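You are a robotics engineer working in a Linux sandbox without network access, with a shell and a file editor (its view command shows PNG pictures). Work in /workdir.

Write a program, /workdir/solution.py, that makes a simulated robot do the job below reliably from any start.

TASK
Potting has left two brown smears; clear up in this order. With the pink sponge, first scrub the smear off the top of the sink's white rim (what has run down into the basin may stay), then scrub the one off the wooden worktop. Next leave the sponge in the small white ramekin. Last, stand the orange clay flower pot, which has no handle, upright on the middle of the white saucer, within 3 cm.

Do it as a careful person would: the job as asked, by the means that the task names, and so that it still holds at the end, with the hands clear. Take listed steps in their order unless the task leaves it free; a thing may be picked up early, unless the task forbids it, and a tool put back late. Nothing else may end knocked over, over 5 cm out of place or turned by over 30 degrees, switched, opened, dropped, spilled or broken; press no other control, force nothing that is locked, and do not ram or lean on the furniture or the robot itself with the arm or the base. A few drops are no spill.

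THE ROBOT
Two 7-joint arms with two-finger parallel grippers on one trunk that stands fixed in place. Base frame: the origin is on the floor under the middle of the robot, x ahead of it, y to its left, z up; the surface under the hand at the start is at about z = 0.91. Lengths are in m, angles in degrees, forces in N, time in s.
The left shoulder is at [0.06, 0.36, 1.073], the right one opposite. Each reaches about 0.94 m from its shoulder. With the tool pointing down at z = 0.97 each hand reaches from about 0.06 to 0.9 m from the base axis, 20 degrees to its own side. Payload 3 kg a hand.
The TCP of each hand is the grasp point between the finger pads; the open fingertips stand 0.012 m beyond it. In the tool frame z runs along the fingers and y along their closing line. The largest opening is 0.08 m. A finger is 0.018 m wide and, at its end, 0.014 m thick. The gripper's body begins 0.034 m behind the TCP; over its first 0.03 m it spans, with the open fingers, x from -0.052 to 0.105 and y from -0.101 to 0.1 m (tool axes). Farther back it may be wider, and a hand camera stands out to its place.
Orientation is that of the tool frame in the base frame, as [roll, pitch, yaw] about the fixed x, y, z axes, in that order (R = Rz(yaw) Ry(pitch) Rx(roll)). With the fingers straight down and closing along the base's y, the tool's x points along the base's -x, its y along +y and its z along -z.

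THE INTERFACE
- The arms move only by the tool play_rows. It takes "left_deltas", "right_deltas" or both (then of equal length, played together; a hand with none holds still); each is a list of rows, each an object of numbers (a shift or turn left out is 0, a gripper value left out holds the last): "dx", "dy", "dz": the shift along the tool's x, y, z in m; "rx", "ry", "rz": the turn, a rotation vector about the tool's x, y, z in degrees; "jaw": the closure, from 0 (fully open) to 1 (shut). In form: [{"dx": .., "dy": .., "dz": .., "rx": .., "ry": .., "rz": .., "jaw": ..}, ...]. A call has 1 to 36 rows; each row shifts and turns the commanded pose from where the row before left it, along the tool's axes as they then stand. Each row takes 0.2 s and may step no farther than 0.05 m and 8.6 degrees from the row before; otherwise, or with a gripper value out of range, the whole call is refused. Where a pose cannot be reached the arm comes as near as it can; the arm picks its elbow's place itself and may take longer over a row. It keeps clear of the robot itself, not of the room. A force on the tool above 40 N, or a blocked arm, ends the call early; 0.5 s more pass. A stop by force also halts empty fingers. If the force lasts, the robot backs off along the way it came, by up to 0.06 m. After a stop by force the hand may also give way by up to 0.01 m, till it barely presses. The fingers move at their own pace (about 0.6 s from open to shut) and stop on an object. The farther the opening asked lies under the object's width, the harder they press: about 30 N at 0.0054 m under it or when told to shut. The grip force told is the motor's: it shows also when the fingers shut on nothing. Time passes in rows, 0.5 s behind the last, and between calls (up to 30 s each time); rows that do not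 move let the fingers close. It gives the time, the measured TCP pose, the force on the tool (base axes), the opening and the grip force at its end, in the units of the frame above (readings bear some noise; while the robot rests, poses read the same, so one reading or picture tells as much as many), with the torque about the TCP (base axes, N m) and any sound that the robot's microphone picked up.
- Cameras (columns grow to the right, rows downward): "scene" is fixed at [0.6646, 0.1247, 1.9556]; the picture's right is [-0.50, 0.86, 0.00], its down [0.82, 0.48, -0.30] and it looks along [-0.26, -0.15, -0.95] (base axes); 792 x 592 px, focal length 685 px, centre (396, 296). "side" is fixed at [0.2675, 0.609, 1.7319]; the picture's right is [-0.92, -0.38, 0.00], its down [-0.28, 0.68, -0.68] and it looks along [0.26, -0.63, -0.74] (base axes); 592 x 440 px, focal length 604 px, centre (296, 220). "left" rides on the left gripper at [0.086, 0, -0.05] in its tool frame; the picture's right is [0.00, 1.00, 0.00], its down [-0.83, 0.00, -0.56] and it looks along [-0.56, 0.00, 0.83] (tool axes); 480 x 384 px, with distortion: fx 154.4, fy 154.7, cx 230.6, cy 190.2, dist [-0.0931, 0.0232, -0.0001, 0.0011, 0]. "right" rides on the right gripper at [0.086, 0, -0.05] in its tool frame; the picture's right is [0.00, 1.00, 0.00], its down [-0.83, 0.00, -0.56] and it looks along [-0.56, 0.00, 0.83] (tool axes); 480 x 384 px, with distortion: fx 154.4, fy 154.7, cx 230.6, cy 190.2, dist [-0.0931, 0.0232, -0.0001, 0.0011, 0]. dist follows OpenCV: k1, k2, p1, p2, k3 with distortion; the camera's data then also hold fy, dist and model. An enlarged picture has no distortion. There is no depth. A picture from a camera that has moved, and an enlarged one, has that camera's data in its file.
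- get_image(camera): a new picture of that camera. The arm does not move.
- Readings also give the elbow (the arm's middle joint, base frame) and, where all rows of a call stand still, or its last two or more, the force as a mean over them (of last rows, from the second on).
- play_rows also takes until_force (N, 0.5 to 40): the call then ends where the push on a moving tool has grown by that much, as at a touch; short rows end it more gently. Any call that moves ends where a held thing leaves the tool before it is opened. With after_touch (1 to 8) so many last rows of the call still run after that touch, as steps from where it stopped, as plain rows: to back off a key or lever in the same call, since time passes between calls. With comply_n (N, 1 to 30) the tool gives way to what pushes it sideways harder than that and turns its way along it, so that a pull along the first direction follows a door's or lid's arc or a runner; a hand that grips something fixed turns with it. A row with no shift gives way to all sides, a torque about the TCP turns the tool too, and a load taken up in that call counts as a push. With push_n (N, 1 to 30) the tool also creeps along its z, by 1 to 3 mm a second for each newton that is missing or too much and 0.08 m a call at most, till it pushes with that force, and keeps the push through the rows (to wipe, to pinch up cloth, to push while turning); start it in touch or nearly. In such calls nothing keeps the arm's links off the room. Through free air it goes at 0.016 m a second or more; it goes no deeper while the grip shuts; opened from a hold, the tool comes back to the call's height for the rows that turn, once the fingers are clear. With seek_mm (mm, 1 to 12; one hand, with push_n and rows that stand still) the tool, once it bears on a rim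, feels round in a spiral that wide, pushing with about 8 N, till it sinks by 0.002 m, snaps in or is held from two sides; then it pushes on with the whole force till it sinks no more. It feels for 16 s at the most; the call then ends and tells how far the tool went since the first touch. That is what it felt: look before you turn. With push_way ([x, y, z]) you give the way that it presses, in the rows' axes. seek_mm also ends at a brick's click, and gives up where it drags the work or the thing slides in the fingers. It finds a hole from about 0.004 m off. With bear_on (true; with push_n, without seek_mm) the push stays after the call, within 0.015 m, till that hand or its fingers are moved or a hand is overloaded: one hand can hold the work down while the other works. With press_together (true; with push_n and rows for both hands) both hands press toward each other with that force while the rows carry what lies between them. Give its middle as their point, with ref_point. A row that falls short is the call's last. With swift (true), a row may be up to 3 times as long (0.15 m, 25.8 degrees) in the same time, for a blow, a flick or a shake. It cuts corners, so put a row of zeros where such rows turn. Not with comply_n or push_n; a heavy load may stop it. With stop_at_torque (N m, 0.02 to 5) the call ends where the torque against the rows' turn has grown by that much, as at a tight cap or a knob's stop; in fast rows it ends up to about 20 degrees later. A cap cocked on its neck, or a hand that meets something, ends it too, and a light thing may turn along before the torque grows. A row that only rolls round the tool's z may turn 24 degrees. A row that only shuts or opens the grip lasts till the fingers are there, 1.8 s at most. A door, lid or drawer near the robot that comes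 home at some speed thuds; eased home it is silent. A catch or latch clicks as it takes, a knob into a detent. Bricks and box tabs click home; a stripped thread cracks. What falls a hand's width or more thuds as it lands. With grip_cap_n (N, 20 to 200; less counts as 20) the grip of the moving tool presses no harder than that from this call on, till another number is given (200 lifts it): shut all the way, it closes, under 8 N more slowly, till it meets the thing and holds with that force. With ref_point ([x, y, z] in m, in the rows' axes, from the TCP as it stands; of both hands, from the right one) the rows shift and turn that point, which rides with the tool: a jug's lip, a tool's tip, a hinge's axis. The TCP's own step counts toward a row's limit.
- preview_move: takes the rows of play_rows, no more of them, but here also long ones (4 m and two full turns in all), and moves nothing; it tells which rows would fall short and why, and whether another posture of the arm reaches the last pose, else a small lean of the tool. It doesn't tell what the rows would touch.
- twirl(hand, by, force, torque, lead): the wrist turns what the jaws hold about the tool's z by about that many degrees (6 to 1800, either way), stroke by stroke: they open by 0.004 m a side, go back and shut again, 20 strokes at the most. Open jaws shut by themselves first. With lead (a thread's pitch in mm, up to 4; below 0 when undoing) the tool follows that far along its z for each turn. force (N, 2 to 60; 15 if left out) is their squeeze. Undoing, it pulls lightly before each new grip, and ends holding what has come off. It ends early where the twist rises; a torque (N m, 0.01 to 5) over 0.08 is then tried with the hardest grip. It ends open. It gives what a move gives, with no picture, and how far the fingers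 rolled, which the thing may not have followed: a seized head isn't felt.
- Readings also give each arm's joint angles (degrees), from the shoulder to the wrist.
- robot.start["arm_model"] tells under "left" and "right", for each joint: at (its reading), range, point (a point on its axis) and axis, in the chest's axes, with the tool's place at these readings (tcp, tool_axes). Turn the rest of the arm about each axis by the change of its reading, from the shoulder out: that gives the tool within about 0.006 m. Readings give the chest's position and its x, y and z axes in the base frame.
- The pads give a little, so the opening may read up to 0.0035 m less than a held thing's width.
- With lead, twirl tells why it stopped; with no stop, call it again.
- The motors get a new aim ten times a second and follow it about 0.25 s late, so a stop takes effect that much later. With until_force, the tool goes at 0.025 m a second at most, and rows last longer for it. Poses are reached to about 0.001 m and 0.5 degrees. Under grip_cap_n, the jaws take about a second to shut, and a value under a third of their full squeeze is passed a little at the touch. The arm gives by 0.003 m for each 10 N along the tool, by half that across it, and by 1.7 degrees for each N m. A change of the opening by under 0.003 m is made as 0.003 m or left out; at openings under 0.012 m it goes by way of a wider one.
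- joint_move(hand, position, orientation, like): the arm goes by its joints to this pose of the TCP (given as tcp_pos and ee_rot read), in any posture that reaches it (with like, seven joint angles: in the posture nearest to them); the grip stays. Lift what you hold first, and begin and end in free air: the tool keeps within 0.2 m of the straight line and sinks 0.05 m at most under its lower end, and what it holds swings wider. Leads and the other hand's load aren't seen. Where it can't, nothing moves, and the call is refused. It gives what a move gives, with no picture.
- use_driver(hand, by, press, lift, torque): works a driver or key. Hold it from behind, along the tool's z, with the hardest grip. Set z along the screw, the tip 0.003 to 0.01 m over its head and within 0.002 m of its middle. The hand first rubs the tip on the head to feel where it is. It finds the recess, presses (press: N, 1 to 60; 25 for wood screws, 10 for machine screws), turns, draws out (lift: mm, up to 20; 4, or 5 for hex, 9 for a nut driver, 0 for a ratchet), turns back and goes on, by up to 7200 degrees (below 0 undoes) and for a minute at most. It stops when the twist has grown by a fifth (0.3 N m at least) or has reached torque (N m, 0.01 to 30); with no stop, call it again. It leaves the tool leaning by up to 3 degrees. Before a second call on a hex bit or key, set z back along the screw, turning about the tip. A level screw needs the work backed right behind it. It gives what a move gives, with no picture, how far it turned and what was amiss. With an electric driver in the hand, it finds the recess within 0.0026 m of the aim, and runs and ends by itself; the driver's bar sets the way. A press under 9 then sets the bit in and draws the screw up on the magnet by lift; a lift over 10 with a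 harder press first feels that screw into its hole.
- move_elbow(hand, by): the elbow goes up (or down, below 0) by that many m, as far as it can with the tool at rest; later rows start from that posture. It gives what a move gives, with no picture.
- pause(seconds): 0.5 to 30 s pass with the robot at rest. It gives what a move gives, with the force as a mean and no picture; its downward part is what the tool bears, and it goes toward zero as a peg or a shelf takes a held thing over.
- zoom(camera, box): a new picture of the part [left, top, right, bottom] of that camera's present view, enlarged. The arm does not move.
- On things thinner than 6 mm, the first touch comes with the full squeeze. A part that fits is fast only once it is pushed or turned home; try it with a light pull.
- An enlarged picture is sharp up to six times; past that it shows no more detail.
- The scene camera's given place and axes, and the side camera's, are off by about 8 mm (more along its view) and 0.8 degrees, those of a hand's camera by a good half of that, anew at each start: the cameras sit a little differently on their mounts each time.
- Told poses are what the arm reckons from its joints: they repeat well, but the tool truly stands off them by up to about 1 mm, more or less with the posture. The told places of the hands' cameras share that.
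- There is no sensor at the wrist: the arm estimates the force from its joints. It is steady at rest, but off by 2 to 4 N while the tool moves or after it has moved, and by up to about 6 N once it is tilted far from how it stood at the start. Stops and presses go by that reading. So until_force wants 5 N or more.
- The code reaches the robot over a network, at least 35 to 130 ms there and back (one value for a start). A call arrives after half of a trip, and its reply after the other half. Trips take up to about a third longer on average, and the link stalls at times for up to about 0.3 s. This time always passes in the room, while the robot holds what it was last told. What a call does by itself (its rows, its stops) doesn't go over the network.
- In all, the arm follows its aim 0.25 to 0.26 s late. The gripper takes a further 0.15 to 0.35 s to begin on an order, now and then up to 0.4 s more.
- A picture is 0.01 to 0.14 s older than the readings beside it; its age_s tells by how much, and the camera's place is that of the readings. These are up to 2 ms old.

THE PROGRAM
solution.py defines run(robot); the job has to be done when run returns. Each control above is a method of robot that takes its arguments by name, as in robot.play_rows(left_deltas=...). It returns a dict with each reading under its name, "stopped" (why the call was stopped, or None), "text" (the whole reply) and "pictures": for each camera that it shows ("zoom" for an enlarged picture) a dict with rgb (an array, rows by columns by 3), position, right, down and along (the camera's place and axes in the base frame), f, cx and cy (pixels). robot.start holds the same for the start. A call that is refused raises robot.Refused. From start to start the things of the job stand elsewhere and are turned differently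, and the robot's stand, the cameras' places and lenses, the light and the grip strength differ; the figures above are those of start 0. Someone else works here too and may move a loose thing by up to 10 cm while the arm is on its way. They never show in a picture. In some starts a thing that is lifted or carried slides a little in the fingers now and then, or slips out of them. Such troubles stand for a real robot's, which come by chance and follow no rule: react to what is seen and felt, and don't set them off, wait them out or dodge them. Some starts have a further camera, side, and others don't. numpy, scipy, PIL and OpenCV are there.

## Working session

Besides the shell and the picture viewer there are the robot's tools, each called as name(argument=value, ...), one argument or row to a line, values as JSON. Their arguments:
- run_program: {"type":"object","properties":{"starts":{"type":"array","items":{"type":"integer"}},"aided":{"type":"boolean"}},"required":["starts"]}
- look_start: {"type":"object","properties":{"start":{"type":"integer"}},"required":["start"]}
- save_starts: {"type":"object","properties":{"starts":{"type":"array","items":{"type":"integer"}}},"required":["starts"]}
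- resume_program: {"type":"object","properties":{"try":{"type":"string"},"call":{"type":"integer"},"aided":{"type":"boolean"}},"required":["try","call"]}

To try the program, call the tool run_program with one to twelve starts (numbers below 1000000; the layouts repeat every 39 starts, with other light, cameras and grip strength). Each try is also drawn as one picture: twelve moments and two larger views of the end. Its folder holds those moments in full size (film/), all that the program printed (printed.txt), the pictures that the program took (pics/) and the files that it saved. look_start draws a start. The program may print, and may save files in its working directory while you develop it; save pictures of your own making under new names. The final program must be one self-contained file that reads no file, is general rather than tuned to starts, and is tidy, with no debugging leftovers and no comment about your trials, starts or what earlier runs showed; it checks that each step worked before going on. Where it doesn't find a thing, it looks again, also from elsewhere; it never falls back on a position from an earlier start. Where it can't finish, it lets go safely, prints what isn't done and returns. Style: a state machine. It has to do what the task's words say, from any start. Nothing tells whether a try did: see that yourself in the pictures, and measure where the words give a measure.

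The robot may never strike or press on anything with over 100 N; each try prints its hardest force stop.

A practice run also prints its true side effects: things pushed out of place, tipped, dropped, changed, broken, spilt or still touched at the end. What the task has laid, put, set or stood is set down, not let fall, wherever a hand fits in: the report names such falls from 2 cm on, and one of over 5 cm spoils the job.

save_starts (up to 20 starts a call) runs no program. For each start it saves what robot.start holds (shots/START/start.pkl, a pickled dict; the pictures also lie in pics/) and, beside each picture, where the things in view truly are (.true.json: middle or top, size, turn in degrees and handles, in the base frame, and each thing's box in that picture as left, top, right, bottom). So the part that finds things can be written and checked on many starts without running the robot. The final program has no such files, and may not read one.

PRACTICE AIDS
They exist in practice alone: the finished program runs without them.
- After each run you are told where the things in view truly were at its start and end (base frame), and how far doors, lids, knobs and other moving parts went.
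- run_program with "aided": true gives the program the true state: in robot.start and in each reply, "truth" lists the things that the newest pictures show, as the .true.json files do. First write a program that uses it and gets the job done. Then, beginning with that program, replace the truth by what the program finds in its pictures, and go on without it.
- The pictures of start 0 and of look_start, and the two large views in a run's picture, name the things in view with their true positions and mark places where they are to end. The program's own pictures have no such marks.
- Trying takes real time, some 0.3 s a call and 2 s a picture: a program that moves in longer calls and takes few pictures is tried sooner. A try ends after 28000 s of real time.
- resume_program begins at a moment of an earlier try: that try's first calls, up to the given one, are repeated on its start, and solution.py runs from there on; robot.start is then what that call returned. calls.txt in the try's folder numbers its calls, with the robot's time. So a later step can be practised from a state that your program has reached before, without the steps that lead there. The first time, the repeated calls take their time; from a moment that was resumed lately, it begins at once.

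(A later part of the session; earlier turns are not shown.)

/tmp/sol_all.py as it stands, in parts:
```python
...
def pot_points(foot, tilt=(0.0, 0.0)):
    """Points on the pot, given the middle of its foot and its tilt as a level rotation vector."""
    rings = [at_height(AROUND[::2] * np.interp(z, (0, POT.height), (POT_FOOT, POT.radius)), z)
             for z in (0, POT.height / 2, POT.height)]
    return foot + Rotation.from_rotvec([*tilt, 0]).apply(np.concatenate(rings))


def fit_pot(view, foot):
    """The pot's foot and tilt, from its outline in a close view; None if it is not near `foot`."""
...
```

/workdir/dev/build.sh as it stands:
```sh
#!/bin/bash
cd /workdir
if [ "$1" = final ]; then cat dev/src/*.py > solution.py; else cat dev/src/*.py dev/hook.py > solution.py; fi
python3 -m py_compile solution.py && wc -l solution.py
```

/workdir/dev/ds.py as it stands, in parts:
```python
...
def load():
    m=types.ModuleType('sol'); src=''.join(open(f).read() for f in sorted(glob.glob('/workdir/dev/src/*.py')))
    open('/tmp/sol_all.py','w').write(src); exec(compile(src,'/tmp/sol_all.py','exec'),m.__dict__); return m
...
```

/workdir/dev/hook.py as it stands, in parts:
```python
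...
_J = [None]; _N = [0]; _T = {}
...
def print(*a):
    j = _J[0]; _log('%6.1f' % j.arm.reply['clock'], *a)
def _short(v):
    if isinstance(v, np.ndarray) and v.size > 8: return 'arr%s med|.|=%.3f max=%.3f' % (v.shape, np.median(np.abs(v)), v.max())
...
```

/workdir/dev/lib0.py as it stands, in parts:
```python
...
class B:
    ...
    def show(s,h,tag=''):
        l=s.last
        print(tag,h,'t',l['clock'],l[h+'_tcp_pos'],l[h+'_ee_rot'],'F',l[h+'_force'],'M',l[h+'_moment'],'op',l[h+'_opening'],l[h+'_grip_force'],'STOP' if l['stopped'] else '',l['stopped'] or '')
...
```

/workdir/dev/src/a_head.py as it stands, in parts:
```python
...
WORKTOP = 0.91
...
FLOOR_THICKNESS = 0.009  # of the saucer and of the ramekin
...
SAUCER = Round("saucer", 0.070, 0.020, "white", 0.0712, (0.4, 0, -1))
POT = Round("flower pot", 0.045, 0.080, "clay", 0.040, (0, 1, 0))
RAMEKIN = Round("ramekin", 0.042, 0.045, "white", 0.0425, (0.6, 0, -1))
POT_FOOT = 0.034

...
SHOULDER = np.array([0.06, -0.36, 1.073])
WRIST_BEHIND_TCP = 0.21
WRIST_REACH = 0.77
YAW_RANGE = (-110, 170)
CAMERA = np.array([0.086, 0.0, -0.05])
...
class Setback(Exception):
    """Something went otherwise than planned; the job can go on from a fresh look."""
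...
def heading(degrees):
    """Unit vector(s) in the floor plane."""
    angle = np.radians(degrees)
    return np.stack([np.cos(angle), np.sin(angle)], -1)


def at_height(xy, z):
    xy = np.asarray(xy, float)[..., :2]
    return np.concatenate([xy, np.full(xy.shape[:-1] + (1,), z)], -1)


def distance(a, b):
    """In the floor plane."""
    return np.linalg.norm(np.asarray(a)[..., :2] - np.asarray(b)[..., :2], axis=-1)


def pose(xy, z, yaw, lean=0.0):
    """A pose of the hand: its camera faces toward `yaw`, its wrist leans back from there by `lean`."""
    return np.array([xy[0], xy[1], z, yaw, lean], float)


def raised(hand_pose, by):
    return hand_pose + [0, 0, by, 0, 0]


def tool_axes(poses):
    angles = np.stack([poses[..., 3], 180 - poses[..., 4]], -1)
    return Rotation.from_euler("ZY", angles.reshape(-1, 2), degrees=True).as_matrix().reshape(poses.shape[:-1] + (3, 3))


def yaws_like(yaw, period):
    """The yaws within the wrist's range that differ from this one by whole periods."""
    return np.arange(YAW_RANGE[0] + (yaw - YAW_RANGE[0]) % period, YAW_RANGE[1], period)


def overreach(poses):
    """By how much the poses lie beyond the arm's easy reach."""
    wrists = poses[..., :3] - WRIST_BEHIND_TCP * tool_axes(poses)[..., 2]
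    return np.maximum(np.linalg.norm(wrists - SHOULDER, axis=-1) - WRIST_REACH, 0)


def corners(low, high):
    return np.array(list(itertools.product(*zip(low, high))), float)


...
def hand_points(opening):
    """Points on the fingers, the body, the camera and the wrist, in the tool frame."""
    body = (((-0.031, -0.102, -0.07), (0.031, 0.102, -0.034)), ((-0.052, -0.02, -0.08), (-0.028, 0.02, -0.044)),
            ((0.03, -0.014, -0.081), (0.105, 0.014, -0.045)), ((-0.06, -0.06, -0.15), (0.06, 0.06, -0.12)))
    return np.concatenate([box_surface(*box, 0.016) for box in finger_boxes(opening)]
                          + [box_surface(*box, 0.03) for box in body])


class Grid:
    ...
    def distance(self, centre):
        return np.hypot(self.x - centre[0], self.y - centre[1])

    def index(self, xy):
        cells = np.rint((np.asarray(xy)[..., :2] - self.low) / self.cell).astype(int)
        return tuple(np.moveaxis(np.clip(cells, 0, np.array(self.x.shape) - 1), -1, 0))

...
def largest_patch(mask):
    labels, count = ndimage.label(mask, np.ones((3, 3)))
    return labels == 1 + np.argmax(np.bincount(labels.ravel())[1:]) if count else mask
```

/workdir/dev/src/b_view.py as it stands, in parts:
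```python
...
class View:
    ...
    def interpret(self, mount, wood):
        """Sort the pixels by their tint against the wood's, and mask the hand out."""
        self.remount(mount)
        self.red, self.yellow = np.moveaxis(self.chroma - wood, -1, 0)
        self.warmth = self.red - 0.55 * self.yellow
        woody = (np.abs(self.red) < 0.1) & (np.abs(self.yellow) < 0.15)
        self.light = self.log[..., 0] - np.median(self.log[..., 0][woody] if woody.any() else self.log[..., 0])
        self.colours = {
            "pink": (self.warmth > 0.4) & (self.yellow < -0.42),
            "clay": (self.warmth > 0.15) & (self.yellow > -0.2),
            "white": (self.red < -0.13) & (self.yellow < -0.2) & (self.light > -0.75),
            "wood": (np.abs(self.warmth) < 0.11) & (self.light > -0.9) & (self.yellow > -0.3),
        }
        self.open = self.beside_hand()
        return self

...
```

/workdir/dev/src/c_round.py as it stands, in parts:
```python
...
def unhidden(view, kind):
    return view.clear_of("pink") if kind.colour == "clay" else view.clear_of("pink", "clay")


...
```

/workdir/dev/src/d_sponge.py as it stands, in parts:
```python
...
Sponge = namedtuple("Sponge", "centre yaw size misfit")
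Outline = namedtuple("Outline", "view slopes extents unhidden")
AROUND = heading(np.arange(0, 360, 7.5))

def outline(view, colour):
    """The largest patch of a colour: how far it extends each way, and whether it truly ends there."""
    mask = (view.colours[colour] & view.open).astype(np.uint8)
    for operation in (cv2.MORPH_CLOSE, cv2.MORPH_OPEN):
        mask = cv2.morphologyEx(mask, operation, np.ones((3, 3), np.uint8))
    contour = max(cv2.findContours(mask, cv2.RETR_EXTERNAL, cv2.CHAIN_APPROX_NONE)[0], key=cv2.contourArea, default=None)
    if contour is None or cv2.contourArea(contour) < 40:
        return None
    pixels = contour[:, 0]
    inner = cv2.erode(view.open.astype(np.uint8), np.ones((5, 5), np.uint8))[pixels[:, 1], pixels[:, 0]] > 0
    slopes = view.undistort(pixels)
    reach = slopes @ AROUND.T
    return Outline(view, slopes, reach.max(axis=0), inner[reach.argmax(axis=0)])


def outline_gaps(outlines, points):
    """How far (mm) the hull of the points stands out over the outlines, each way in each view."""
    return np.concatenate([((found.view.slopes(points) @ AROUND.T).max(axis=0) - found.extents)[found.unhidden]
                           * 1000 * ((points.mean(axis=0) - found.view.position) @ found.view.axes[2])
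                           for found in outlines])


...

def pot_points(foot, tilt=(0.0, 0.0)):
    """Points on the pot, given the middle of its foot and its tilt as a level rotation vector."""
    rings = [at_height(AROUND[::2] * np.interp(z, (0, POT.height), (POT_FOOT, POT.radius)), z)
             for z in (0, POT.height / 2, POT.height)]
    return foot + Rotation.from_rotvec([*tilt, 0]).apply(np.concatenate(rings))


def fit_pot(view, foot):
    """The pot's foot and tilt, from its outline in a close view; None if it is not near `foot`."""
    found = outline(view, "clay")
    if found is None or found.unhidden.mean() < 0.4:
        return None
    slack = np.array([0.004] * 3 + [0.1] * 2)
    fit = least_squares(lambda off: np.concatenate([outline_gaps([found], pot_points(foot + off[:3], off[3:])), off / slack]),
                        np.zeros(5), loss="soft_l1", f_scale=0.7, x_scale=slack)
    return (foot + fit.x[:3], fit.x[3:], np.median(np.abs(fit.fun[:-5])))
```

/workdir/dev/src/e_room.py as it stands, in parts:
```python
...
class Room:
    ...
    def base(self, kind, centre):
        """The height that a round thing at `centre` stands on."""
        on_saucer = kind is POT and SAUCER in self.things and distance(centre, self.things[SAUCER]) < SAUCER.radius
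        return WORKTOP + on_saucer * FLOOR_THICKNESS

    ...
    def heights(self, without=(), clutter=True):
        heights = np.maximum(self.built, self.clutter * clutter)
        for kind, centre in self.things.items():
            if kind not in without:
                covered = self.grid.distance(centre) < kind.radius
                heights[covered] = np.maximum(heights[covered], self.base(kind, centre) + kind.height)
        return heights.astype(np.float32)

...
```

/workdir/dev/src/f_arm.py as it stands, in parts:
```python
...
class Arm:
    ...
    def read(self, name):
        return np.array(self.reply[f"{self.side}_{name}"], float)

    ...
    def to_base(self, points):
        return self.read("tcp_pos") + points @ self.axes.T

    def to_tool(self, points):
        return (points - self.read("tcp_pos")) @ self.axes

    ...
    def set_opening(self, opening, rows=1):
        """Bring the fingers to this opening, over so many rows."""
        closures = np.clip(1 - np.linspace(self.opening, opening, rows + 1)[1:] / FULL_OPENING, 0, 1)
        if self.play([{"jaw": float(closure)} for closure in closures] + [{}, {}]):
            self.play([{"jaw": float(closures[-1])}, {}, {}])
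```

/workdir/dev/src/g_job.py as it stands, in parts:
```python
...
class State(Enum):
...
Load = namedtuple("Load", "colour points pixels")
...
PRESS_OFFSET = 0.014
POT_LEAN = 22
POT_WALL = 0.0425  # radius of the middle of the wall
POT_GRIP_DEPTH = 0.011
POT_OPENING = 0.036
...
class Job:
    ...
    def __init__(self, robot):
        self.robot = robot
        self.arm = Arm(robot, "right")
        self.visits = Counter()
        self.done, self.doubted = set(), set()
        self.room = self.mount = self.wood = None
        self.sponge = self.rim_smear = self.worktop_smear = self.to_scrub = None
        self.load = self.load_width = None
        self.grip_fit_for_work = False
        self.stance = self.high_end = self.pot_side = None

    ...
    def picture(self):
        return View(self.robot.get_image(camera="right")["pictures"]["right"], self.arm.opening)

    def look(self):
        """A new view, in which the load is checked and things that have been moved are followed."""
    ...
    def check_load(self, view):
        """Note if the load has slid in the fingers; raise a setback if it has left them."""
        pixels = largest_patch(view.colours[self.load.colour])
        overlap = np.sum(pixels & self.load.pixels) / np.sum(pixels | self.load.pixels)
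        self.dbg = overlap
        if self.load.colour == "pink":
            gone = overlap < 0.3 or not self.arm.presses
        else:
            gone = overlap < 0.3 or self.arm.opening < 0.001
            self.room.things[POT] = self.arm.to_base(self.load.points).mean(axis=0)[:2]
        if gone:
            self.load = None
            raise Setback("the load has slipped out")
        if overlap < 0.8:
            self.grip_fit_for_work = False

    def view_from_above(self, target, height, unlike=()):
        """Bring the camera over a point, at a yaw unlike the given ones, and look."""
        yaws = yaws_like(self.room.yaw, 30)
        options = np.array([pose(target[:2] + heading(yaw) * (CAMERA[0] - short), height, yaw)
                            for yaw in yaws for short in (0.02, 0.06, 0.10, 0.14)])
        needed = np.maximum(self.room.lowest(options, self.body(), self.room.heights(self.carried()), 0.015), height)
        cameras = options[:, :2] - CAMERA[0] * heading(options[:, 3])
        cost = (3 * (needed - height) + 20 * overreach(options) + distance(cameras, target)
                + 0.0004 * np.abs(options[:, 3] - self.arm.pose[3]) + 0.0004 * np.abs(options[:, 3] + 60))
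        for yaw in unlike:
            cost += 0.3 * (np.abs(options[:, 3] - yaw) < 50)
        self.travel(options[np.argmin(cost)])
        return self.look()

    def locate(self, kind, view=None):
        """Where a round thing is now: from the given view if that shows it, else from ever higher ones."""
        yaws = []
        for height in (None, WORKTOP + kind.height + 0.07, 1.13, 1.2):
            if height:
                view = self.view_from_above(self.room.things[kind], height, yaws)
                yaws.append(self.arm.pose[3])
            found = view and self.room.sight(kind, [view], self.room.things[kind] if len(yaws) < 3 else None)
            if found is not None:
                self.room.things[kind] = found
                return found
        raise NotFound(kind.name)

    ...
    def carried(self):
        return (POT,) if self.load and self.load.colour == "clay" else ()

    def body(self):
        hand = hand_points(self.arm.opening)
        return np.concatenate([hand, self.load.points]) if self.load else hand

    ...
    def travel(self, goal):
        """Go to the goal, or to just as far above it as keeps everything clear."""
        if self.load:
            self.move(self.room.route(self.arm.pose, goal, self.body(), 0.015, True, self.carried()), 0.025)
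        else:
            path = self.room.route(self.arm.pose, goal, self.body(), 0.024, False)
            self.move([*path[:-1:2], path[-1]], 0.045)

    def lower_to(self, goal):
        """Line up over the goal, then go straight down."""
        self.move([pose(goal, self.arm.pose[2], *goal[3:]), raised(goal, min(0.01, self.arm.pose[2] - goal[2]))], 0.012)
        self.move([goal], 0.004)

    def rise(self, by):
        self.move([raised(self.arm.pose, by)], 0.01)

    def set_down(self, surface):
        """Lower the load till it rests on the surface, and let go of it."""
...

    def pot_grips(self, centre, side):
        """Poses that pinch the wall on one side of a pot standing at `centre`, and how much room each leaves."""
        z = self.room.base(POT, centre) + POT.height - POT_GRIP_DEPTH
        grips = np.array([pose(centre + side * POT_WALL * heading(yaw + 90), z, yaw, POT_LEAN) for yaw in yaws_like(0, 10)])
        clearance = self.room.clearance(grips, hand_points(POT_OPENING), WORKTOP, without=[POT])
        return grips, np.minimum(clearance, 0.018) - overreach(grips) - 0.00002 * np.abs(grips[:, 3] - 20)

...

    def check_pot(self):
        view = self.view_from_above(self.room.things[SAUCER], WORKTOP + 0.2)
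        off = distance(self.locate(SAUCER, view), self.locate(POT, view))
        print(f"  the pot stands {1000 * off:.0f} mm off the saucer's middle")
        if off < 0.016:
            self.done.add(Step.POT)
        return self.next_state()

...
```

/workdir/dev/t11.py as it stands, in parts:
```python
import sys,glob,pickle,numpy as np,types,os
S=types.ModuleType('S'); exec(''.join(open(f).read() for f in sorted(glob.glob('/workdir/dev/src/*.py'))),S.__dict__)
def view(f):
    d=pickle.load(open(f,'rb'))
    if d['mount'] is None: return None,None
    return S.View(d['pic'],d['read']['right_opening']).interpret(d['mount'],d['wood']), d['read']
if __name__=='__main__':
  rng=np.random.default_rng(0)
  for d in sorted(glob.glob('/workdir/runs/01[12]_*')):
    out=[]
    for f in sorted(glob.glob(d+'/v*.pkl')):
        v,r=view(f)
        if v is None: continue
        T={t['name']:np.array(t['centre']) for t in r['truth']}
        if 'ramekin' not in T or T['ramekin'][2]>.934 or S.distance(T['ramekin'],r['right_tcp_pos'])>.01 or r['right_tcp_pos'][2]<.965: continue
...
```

View /workdir/view/v.png

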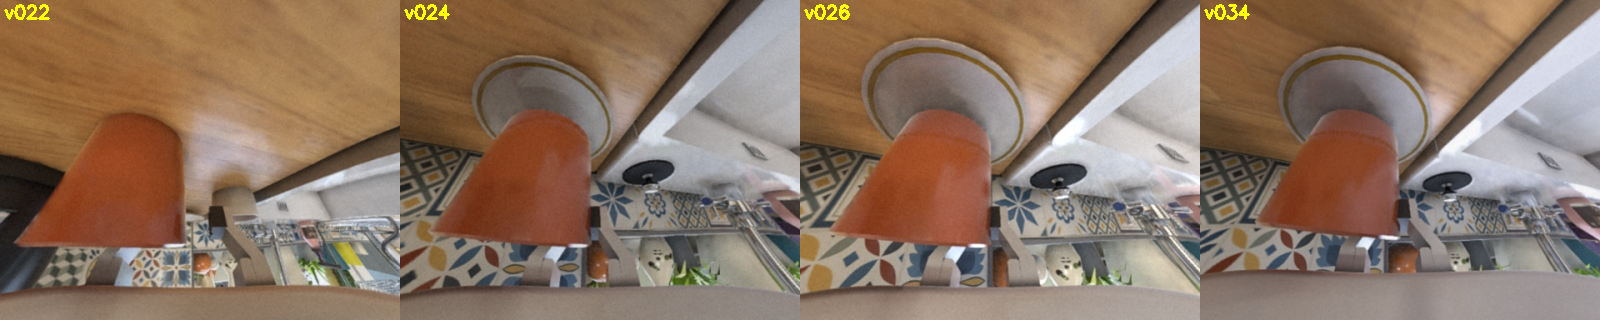

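```bash
cd /workdir && python3 - <<'E'
p='dev/src/a_head.py'; s=open(p).read()
s=s.replace("POT_FOOT = 0.034","POT_FOOT = 0.040  # radius")
s=s.replace("WRIST_BEHIND_TCP = 0.21\nWRIST_REACH = 0.77\n","WRIST_BEHIND_TCP = 0.207\nWRIST_OFF_AXIS = 0.088\nWRIST_REACH = (0.24, 0.70)  # from the shoulder\n")
a=s.index('def overreach'); b=s.index('def corners')
s=s[:a]+'''def overreach(poses, spare=0.0):
    """By how much the poses lie outside the arm's easy reach, if that ends `spare` short."""
    way, axis = poses[..., :3] - SHOULDER, tool_axes(poses)[..., 2]
    reach = np.hypot(np.sum(way * axis, -1) - WRIST_BEHIND_TCP, np.linalg.norm(np.cross(way, axis), axis=-1) - WRIST_OFF_AXIS)
    return np.abs(reach - np.clip(reach, WRIST_REACH[0], WRIST_REACH[1] - spare))


'''+s[b:]
open(p,'w').write(s)
p='dev/src/b_view.py'; s=open(p).read()
s=s.replace('"clay": (self.warmth > 0.15) & (self.yellow > -0.2),','"clay": (self.warmth > 0.16) & (self.yellow > -0.34),')
open(p,'w').write(s)
E
cat > dev/t14.py <<'E'
import sys; sys.path.insert(0,'/workdir/dev')
from t11 import *
for d in sorted(glob.glob('/workdir/runs/%s_*'%sys.argv[1])):
  out=[]
  for f in sorted(glob.glob(d+'/v*.pkl'))[18:]:
    v,r=view(f); T={t['name']:t for t in r['truth']}; p=T.get('flower pot')
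    if not p or S.distance(p['centre'],r['right_tcp_pos'])>.06 or r['right_tcp_pos'][2]>1.04: continue
    foot=np.array(p['centre'])-[0,0,.04]
    q=S.fit_pot(v,foot)
    if q is None: out.append('None'); continue
    c=S.pot_points(q[0],q[1]).mean(0)
    out.append('%s z%d t%d/%.0f e%s m%.1f'%(f[-7:-4],r['right_tcp_pos'][2]*1000-900,p['tilt'],np.degrees(np.linalg.norm(q[1])),np.round((c-p['centre'])*1000).astype(int),q[2]))
  print(d[-7:],' | '.join(out[-9:]))
E
python3 dev/t14.py 014
```

```text
_start0 023 z110 t0/0 e[ 0  0 -1] m0.6 | 025 z110 t0/1 e[ 1  0 -1] m0.5 | 027 z110 t0/0 e[ 1  0 -1] m0.5 | 029 z111 t0/1 e[ 1  0 -1] m0.5 | 030 z78 t0/3 e[ 2  0 -2] m0.7 | 031 z92 t4/3 e[-1  1 -1] m0.2 | 032 z118 t4/9 e[-4  1  0] m0.4 | 033 z105 t4/4 e[ 0  1 -3] m0.5 | 034 z101 t4/4 e[ 0  2 -2] m0.5
start20 026 z110 t0/0 e[ 0 -1  0] m0.5 | 027 z79 t0/2 e[ 2 -1 -1] m0.8 | 029 z110 t0/0 e[ 0 -1  0] m0.6 | 030 z77 t0/4 e[ 2 -2 -1] m0.8 | 031 z92 t4/2 e[-1  1  0] m0.3 | 032 z123 t3/12 e[ 4 -1 -3] m0.7 | 033 z112 t3/10 e[-2  3 -2] m0.3 | 034 z106 t3/3 e[ 0  2 -2] m0.3
start34 021 z111 t0/2 e[ 0 -1  0] m0.5 | 022 z79 t0/4 e[ 1 -2 -1] m0.9 | 023 z92 t4/4 e[-3  2  1] m0.3 | 024 z120 t3/6 e[ 2  0 -2] m0.5 | 025 z110 t3/15 e[ 4 -3 -3] m1.6 | 026 z107 t3/6 e[-1  2 -1] m0.5
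_start5 023 z111 t0/1 e[1 0 0] m0.8 | 025 z111 t0/1 e[1 0 1] m0.8 | 027 z111 t0/1 e[1 0 1] m0.7 | 029 z111 t0/1 e[1 0 0] m0.8 | 031 z112 t0/1 e[1 0 1] m0.9 | 033 z114 t0/1 e[1 0 1] m0.9 | 035 z112 t0/2 e[0 0 1] m0.8
```

```bash
cd /workdir && cat > dev/t12.py <<'E'
import sys; sys.path.insert(0,'/workdir/dev')
from t11 import *
import cv2
ims=[]
for f in sys.argv[2:]:
    v,r=view('/workdir/runs/%s.pkl'%f)
    im=pickle.load(open('/workdir/runs/%s.pkl'%f,'rb'))['pic']['rgb'][:,:,::-1].copy()
    cv2.drawContours(im,cv2.findContours(v.open.astype(np.uint8),cv2.RETR_LIST,cv2.CHAIN_APPROX_NONE)[0],-1,(255,0,0),1)
    cv2.drawContours(im,cv2.findContours(v.colours[sys.argv[1]].astype(np.uint8),cv2.RETR_LIST,cv2.CHAIN_APPROX_NONE)[0],-1,(0,255,0),1)
    ims.append(cv2.resize(im[60:340,:400],None,fx=1,fy=1))
cv2.imwrite('/workdir/view/v.png',np.hstack(ims))
E
python3 dev/t12.py clay 014_start34/v025 014_start20/v032 014_start20/v033 014_start0/v032
```

```text
(no output)
```

View /workdir/view/v.png

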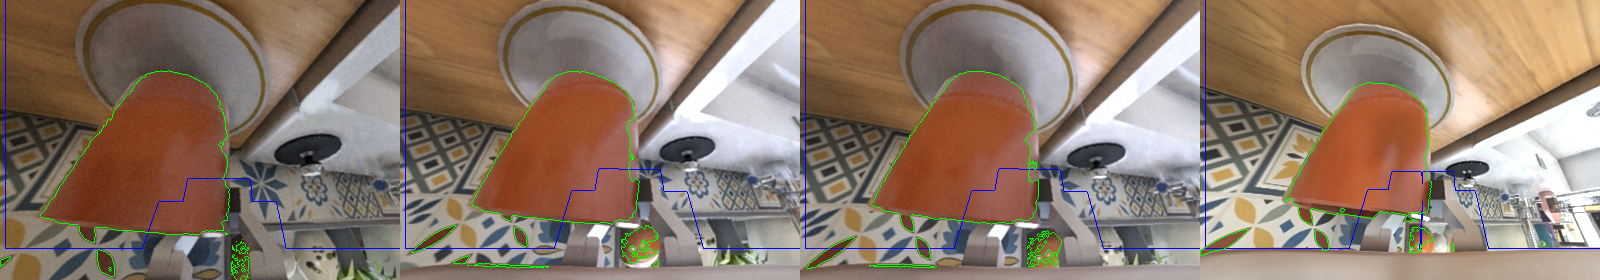

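```bash
cd /workdir && python3 - <<'E'
p='dev/src/d_sponge.py'; s=open(p).read()
s=s.replace('''def outline(view, colour):
    """The largest patch of a colour: how far it extends each way, and whether it truly ends there."""
    mask = (view.colours[colour] & view.open).astype(np.uint8)
    for operation in (cv2.MORPH_CLOSE, cv2.MORPH_OPEN):
        mask = cv2.morphologyEx(mask, operation, np.ones((3, 3), np.uint8))
''','''def outline(view, colour):
    """The largest patch of a colour: how far it extends each way, and whether it truly ends there."""
    mask = (view.colours[colour] & view.open).astype(np.uint8)
    for operation in (cv2.MORPH_CLOSE, cv2.MORPH_OPEN):
        mask = cv2.morphologyEx(mask, operation, np.ones((3, 3), np.uint8))
''')
a=s.index('def fit_pot')
s=s[:a]+'''def fit_pot(view, foot, tilt=(0.0, 0.0)):
    """The pot's foot and tilt that best fill its outline in a close view, from this guess; None if it does not show."""
    found = outline(view, "clay")
    if found is None or found.unhidden.mean() < 0.4:
        return None
    slack = np.array([0.002] * 3 + [0.04] * 2)

    def gaps(off):
        points = pot_points(foot + off[:3], tilt + off[3:])
        return np.concatenate([outline_gaps([found], points), off / slack])

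    fit = least_squares(gaps, np.zeros(5), loss="cauchy", f_scale=0.7, x_scale=slack)
    return foot + fit.x[:3], tilt + fit.x[3:], np.median(np.abs(fit.fun[:-5]))
'''
open(p,'w').write(s)
E
python3 dev/t14.py 014; cat > /tmp/t.py <<'E'
import sys; sys.path.insert(0,'/workdir/dev')
from t11 import *
for d,fs in (('014_start34',(23,24,25,26)),('014_start20',(31,32,33,34)),('014_start0',(31,32,33,34))):
    M=[S.largest_patch(view('/workdir/runs/%s/v%03d.pkl'%(d,i))[0].colours['clay']) for i in fs]
    print([round((M[0]&m).sum()/(M[0]|m).sum(),2) for m in M])
    for i in fs:
        r=view('/workdir/runs/%s/v%03d.pkl'%(d,i))[1]; p=[t for t in r['truth'] if t['name']=='flower pot'][0]
        R=S.Rotation.from_euler('xyz',r['right_ee_rot'],degrees=True).as_matrix()
        print('  ',np.round((np.array(p['centre'])-r['right_tcp_pos'])@R*1000,1),p['tilt'],p['foot_top_z'],end='')
    print()
E
python3 /tmp/t.py
```

```text
_start0 023 z110 t0/0 e[ 0  0 -1] m0.5 | 025 z110 t0/1 e[ 1  0 -1] m0.5 | 027 z110 t0/0 e[ 0  0 -1] m0.4 | 029 z111 t0/1 e[ 0  0 -1] m0.3 | 030 z78 t0/2 e[ 2  0 -2] m0.5 | 031 z92 t4/3 e[-1  1 -1] m0.2 | 032 z118 t4/5 e[-2  1 -1] m0.3 | 033 z105 t4/5 e[-1  1 -3] m0.4 | 034 z101 t4/4 e[-1  1 -2] m0.3
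start20 026 z110 t0/0 e[ 0 -1  0] m0.5 | 027 z79 t0/3 e[-1  1  0] m0.4 | 029 z110 t0/0 e[ 0 -1  0] m0.4 | 030 z77 t0/3 e[-1  1  0] m0.3 | 031 z92 t4/2 e[-2  1  0] m0.2 | 032 z123 t3/3 e[ 0  2 -1] m0.2 | 033 z112 t3/3 e[ 0  2 -2] m0.3 | 034 z106 t3/3 e[ 0  1 -3] m0.2
start34 021 z111 t0/1 e[ 0 -1  0] m0.4 | 022 z79 t0/2 e[-1  1  0] m0.5 | 023 z92 t4/5 e[-3  3  1] m0.3 | 024 z120 t3/4 e[-1  2 -1] m0.3 | 025 z110 t3/4 e[-1  1 -1] m0.4 | 026 z107 t3/5 e[-1  2 -1] m0.2
_start5 023 z111 t0/0 e[1 0 0] m0.5 | 025 z111 t0/1 e[1 0 1] m0.6 | 027 z111 t0/1 e[1 0 1] m0.6 | 029 z111 t0/1 e[1 0 0] m0.8 | 031 z112 t0/1 e[1 0 1] m0.7 | 033 z114 t0/1 e[0 0 0] m0.6 | 035 z112 t0/1 e[1 0 1] m0.6
[np.float64(1.0), np.float64(0.96), np.float64(0.95), np.float64(0.95)]
   [ 12.7 -38.1  28.4] 4 [0.917, 1.005]   [ 13.1 -37.3  28.6] 3 [0.946, 1.032]   [ 12.6 -38.   28.7] 3 [0.936, 1.023]   [ 12.8 -37.9  28.5] 3 [0.933, 1.019]
[np.float64(1.0), np.float64(0.95), np.float64(0.94), np.float64(0.95)]
   [  7.2 -37.1  29.5] 4 [0.918, 1.006]   [  7.8 -37.8  29.1] 3 [0.95, 1.037]   [  7.9 -37.8  29.3] 3 [0.939, 1.025]   [  7.7 -38.3  29.1] 3 [0.934, 1.02]
[np.float64(1.0), np.float64(0.96), np.float64(0.97), np.float64(0.97)]
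   [  8.7 -37.8  30. ] 4 [0.917, 1.005]   [  9.1 -37.9  29.8] 4 [0.943, 1.031]   [  9.  -38.2  30.1] 4 [0.93, 1.018]   [  9.3 -38.2  30. ] 4 [0.926, 1.014]
```

```bash
cd /workdir && python3 - <<'E'
p='dev/src/d_sponge.py'; s=open(p).read()
a=s.index('def fit_pot')
s=s[:a]+'''def fit_pot(view, foot, tilt):
    """The pot that best fills its outline in a close view, starting from a guess; None if it does not show."""
    found = outline(view, "clay")
    if found is None or found.unhidden.mean() < 0.4:
        return None
    slack = np.array([0.002] * 3 + [0.04] * 2)

    def gaps(off):
        return np.concatenate([outline_gaps([found], pot_points(foot + off[:3], tilt + off[3:])), off / slack])

    off = np.zeros(5)
    for tolerance in (5.0, 0.7):
        fit = least_squares(gaps, off, loss="cauchy", f_scale=tolerance, x_scale=slack)
        off = fit.x
    return Pot(foot + off[:3], tilt + off[3:], np.median(np.abs(fit.fun[:-5])))
'''
s=s.replace('def pot_points(foot, tilt=(0.0, 0.0)):\n    """Points on the pot, given the middle of its foot and its tilt as a level rotation vector."""','def pot_points(foot, tilt):\n    """Points on the pot, ring by ring from its foot up."""')
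s=s.replace('Outline = namedtuple(','# `foot` is the middle of the pot\'s underside; `tilt` is a level rotation vector.\nPot = namedtuple("Pot", "foot tilt misfit")\nOutline = namedtuple(')
open(p,'w').write(s)

p='dev/src/g_job.py'; s=open(p).read()
a=s.index('    def view_from_above'); b=s.index('    def locate(self')
s=s[:a]+'''    def view_from_above(self, target, height, unlike=()):
        """Bring the camera over a point, or as nearly as the arm reaches, at a yaw unlike the given ones, and look."""
        options = []
        for yaw, lean, short in itertools.product(yaws_like(self.room.yaw, 30), (0, 15, 30), (0.02, 0.06, 0.10, 0.14)):
            option = pose(target, WORKTOP, yaw, lean)
            option[:3] -= tool_axes(option) @ (CAMERA[0] - short, 0, height - WORKTOP)
            options.append(option)
        options = np.array(options)
        lift = np.maximum(self.room.lowest(options, self.body(), self.room.heights(self.carried()), 0.02) - options[:, 2], 0)
        options[:, 2] += lift
        cameras = options[:, :3] + tool_axes(options) @ CAMERA
        cost = (3 * lift + 20 * overreach(options) + distance(cameras, target) + 0.002 * options[:, 4]
                + 0.0004 * np.abs(options[:, 3] - self.arm.pose[3]) + 0.0004 * np.abs(options[:, 3] + 60))
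        for yaw in unlike:
            cost += 0.3 * (np.abs(options[:, 3] - yaw) < 50)
        self.travel(options[np.argmin(cost)])
        return self.look()

'''+s[b:]
a=s.index('    def pot_grips'); b=s.index('    def check_pot')
s=s[:a]+'''    def pot_grips(self, centre, side, lean):
        """Poses that pinch the wall on one side of a pot standing at `centre`, and how much room each leaves."""
        z = self.room.base(POT, centre) + POT.height - POT_GRIP_DEPTH
        grips = np.array([pose(centre + side * POT_WALL * heading(yaw + 90), z, yaw, lean) for yaw in yaws_like(0, 10)])
        clearance = self.room.clearance(grips, hand_points(POT_OPENING), WORKTOP, without=[POT])
        return grips, (np.minimum(clearance, 0.018) - 3 * overreach(grips) - 0.2 * overreach(grips, spare=0.04)
                       - 0.00002 * np.abs(grips[:, 3] - 20))

    def take_pot(self):
        self.arm.set_opening(POT_OPENING)
        centre = self.locate(POT)
        if distance(centre, self.room.things[SAUCER]) < 0.015:
            return State.CHECK_POT
        plans = []
        for side, lean in itertools.product((1, -1), POT_LEANS):
            grips, worth = self.pot_grips(centre, side, lean)
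            there, worth_there = self.pot_grips(self.room.things[SAUCER], side, lean)
            worth -= 0.00003 * np.abs(grips[:, 3] - there[np.argmax(worth_there), 3])
            plans.append((worth.max() + worth_there.max() + 0.002 * side - 0.0001 * lean, (side, lean), grips[np.argmax(worth)]))
        _, self.pot_hold, grip = max(plans, key=lambda plan: plan[0])
        self.travel(raised(grip, 0.05))
        foot = at_height(centre, self.room.base(POT, centre))
        for stage in (raised(grip, 0.032), grip):
            self.lower_to(stage)
            seen = fit_pot(self.look(), foot, np.zeros(2))
            self.dbg = seen and (seen.foot - foot, seen[1:])
            if seen is None or distance(seen.foot, foot) > 0.01 or seen.misfit > 2.5:
                self.rise(0.04)
                raise Setback("the pot is no longer where it was")
        self.arm.set_opening(0.0, rows=3)
        self.load = Load("clay", self.arm.to_tool(pot_points(foot, np.zeros(2))), None)
        self.rise(0.014)
        if not 0.001 < self.arm.opening < 0.012:
            self.load = None
            raise Setback("the fingers did not get the pot's wall")
        self.note_hang(self.picture().interpret(self.mount, self.wood))
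        return State.STAND_POT

    def hanging_pot(self):
        """The held pot as it was last seen to hang."""
        foot, _, lip = self.arm.to_base(self.load.points).reshape(3, -1, 3).mean(axis=1)
        return Pot(foot, np.cross((0, 0, 1), lip - foot)[:2] / POT.height, 0.0)

    def note_hang(self, view):
        """Take note of how the pot hangs in the fingers."""
        pot = self.hanging_pot()
        pot = fit_pot(view, pot.foot, pot.tilt) or pot
        self.dbg = (self.arm.to_tool(pot.foot), np.degrees(pot.tilt), pot.misfit)
        self.load = Load("clay", self.arm.to_tool(pot_points(pot.foot, pot.tilt)), largest_patch(view.colours["clay"]))
        self.grip_fit_for_work = True

    def stand_pot(self):
        saucer = self.room.things[SAUCER]
        grips, worth = self.pot_grips(saucer, *self.pot_hold)
        self.travel(grips[np.argmax(worth - 0.00003 * np.abs(grips[:, 3] - self.arm.pose[3]))])
        for gap in (0.012, 0.008):
            view = self.look()
            if not self.grip_fit_for_work:
                self.note_hang(view)
            centre, foot = self.locate(SAUCER, view), self.hanging_pot().foot
            if distance(centre, saucer) > 0.012 or distance(centre, foot) > 0.03:
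                return State.STAND_POT
            lowest = self.arm.to_base(self.load.points)[:, 2].min()
            self.lower_to(self.arm.pose + [*(centre - foot[:2]), WORKTOP + FLOOR_THICKNESS + gap - lowest, 0, 0])
        if distance(self.locate(SAUCER, self.look()), self.hanging_pot().foot) > 0.012:
            return State.STAND_POT
        self.set_down(WORKTOP + FLOOR_THICKNESS)
        return State.CHECK_POT

'''+s[b:]
s=s.replace("POT_LEAN = 22\n","POT_LEANS = (22, 30)\n").replace("self.pot_side","self.pot_hold")
s=s.replace("        if overlap < 0.8:\n","        if overlap < 0.87:\n")
open(p,'w').write(s)
p='dev/hook.py'; s=open(p).read()
s=s.replace("    j = _J[0]\n    builtins","    j = _J[0]\n    builtins")
open(p,'w').write(s)
E
sed -i 's/q=S.fit_pot(v,foot)/q=S.fit_pot(v,foot,np.zeros(2))/' dev/t14.py; python3 dev/t14.py 014 | cut -c1-330; grep -h "dbg check_load" runs/014_*/log.txt | awk '{printf "%.2f ", $3}'; dev/build.sh
```

```text
_start0 023 z110 t0/0 e[ 0  0 -1] m0.5 | 025 z110 t0/1 e[ 1  0 -1] m0.5 | 027 z110 t0/0 e[ 0  0 -1] m0.4 | 029 z111 t0/1 e[ 0  0 -1] m0.3 | 030 z78 t0/2 e[ 2  0 -2] m0.5 | 031 z92 t4/3 e[-1  1 -1] m0.2 | 032 z118 t4/10 e[-5  1  0] m0.4 | 033 z105 t4/5 e[-1  1 -3] m0.4 | 034 z101 t4/4 e[-1  1 -2] m0.3
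start20 026 z110 t0/0 e[ 0 -1  0] m0.5 | 027 z79 t0/2 e[ 1 -1 -1] m0.8 | 029 z110 t0/0 e[ 0 -1  0] m0.4 | 030 z77 t0/6 e[ 1 -2 -2] m0.5 | 031 z92 t4/2 e[-2  1  0] m0.2 | 032 z123 t3/3 e[ 0  2 -1] m0.2 | 033 z112 t3/8 e[-1  2 -2] m0.3 | 034 z106 t3/3 e[ 0  1 -3] m0.2
start34 021 z111 t0/1 e[ 0 -1  0] m0.4 | 022 z79 t0/5 e[ 0 -2 -2] m0.4 | 023 z92 t4/5 e[-3  3  1] m0.3 | 024 z120 t3/4 e[-1  2 -1] m0.3 | 025 z110 t3/4 e[-1  1 -1] m0.4 | 026 z107 t3/5 e[-1  2 -1] m0.2
_start5 023 z111 t0/0 e[1 0 0] m0.5 | 025 z111 t0/1 e[1 0 1] m0.6 | 027 z111 t0/1 e[1 0 1] m0.6 | 029 z111 t0/1 e[1 0 0] m0.8 | 031 z112 t0/1 e[1 0 1] m0.7 | 033 z114 t0/1 e[0 0 0] m0.6 | 035 z112 t0/1 e[1 0 1] m0.6
0.98 0.98 0.98 0.98 0.97 0.95 0.88 0.86 0.85 0.95 0.99 0.98 0.98 0.98 0.98 0.97 0.76 0.88 0.85 0.98 0.98 0.98 0.98 0.96 0.95 0.82 0.81 0.79 0.98 0.98 0.98 0.98 0.97 0.96 1408 solution.py
```

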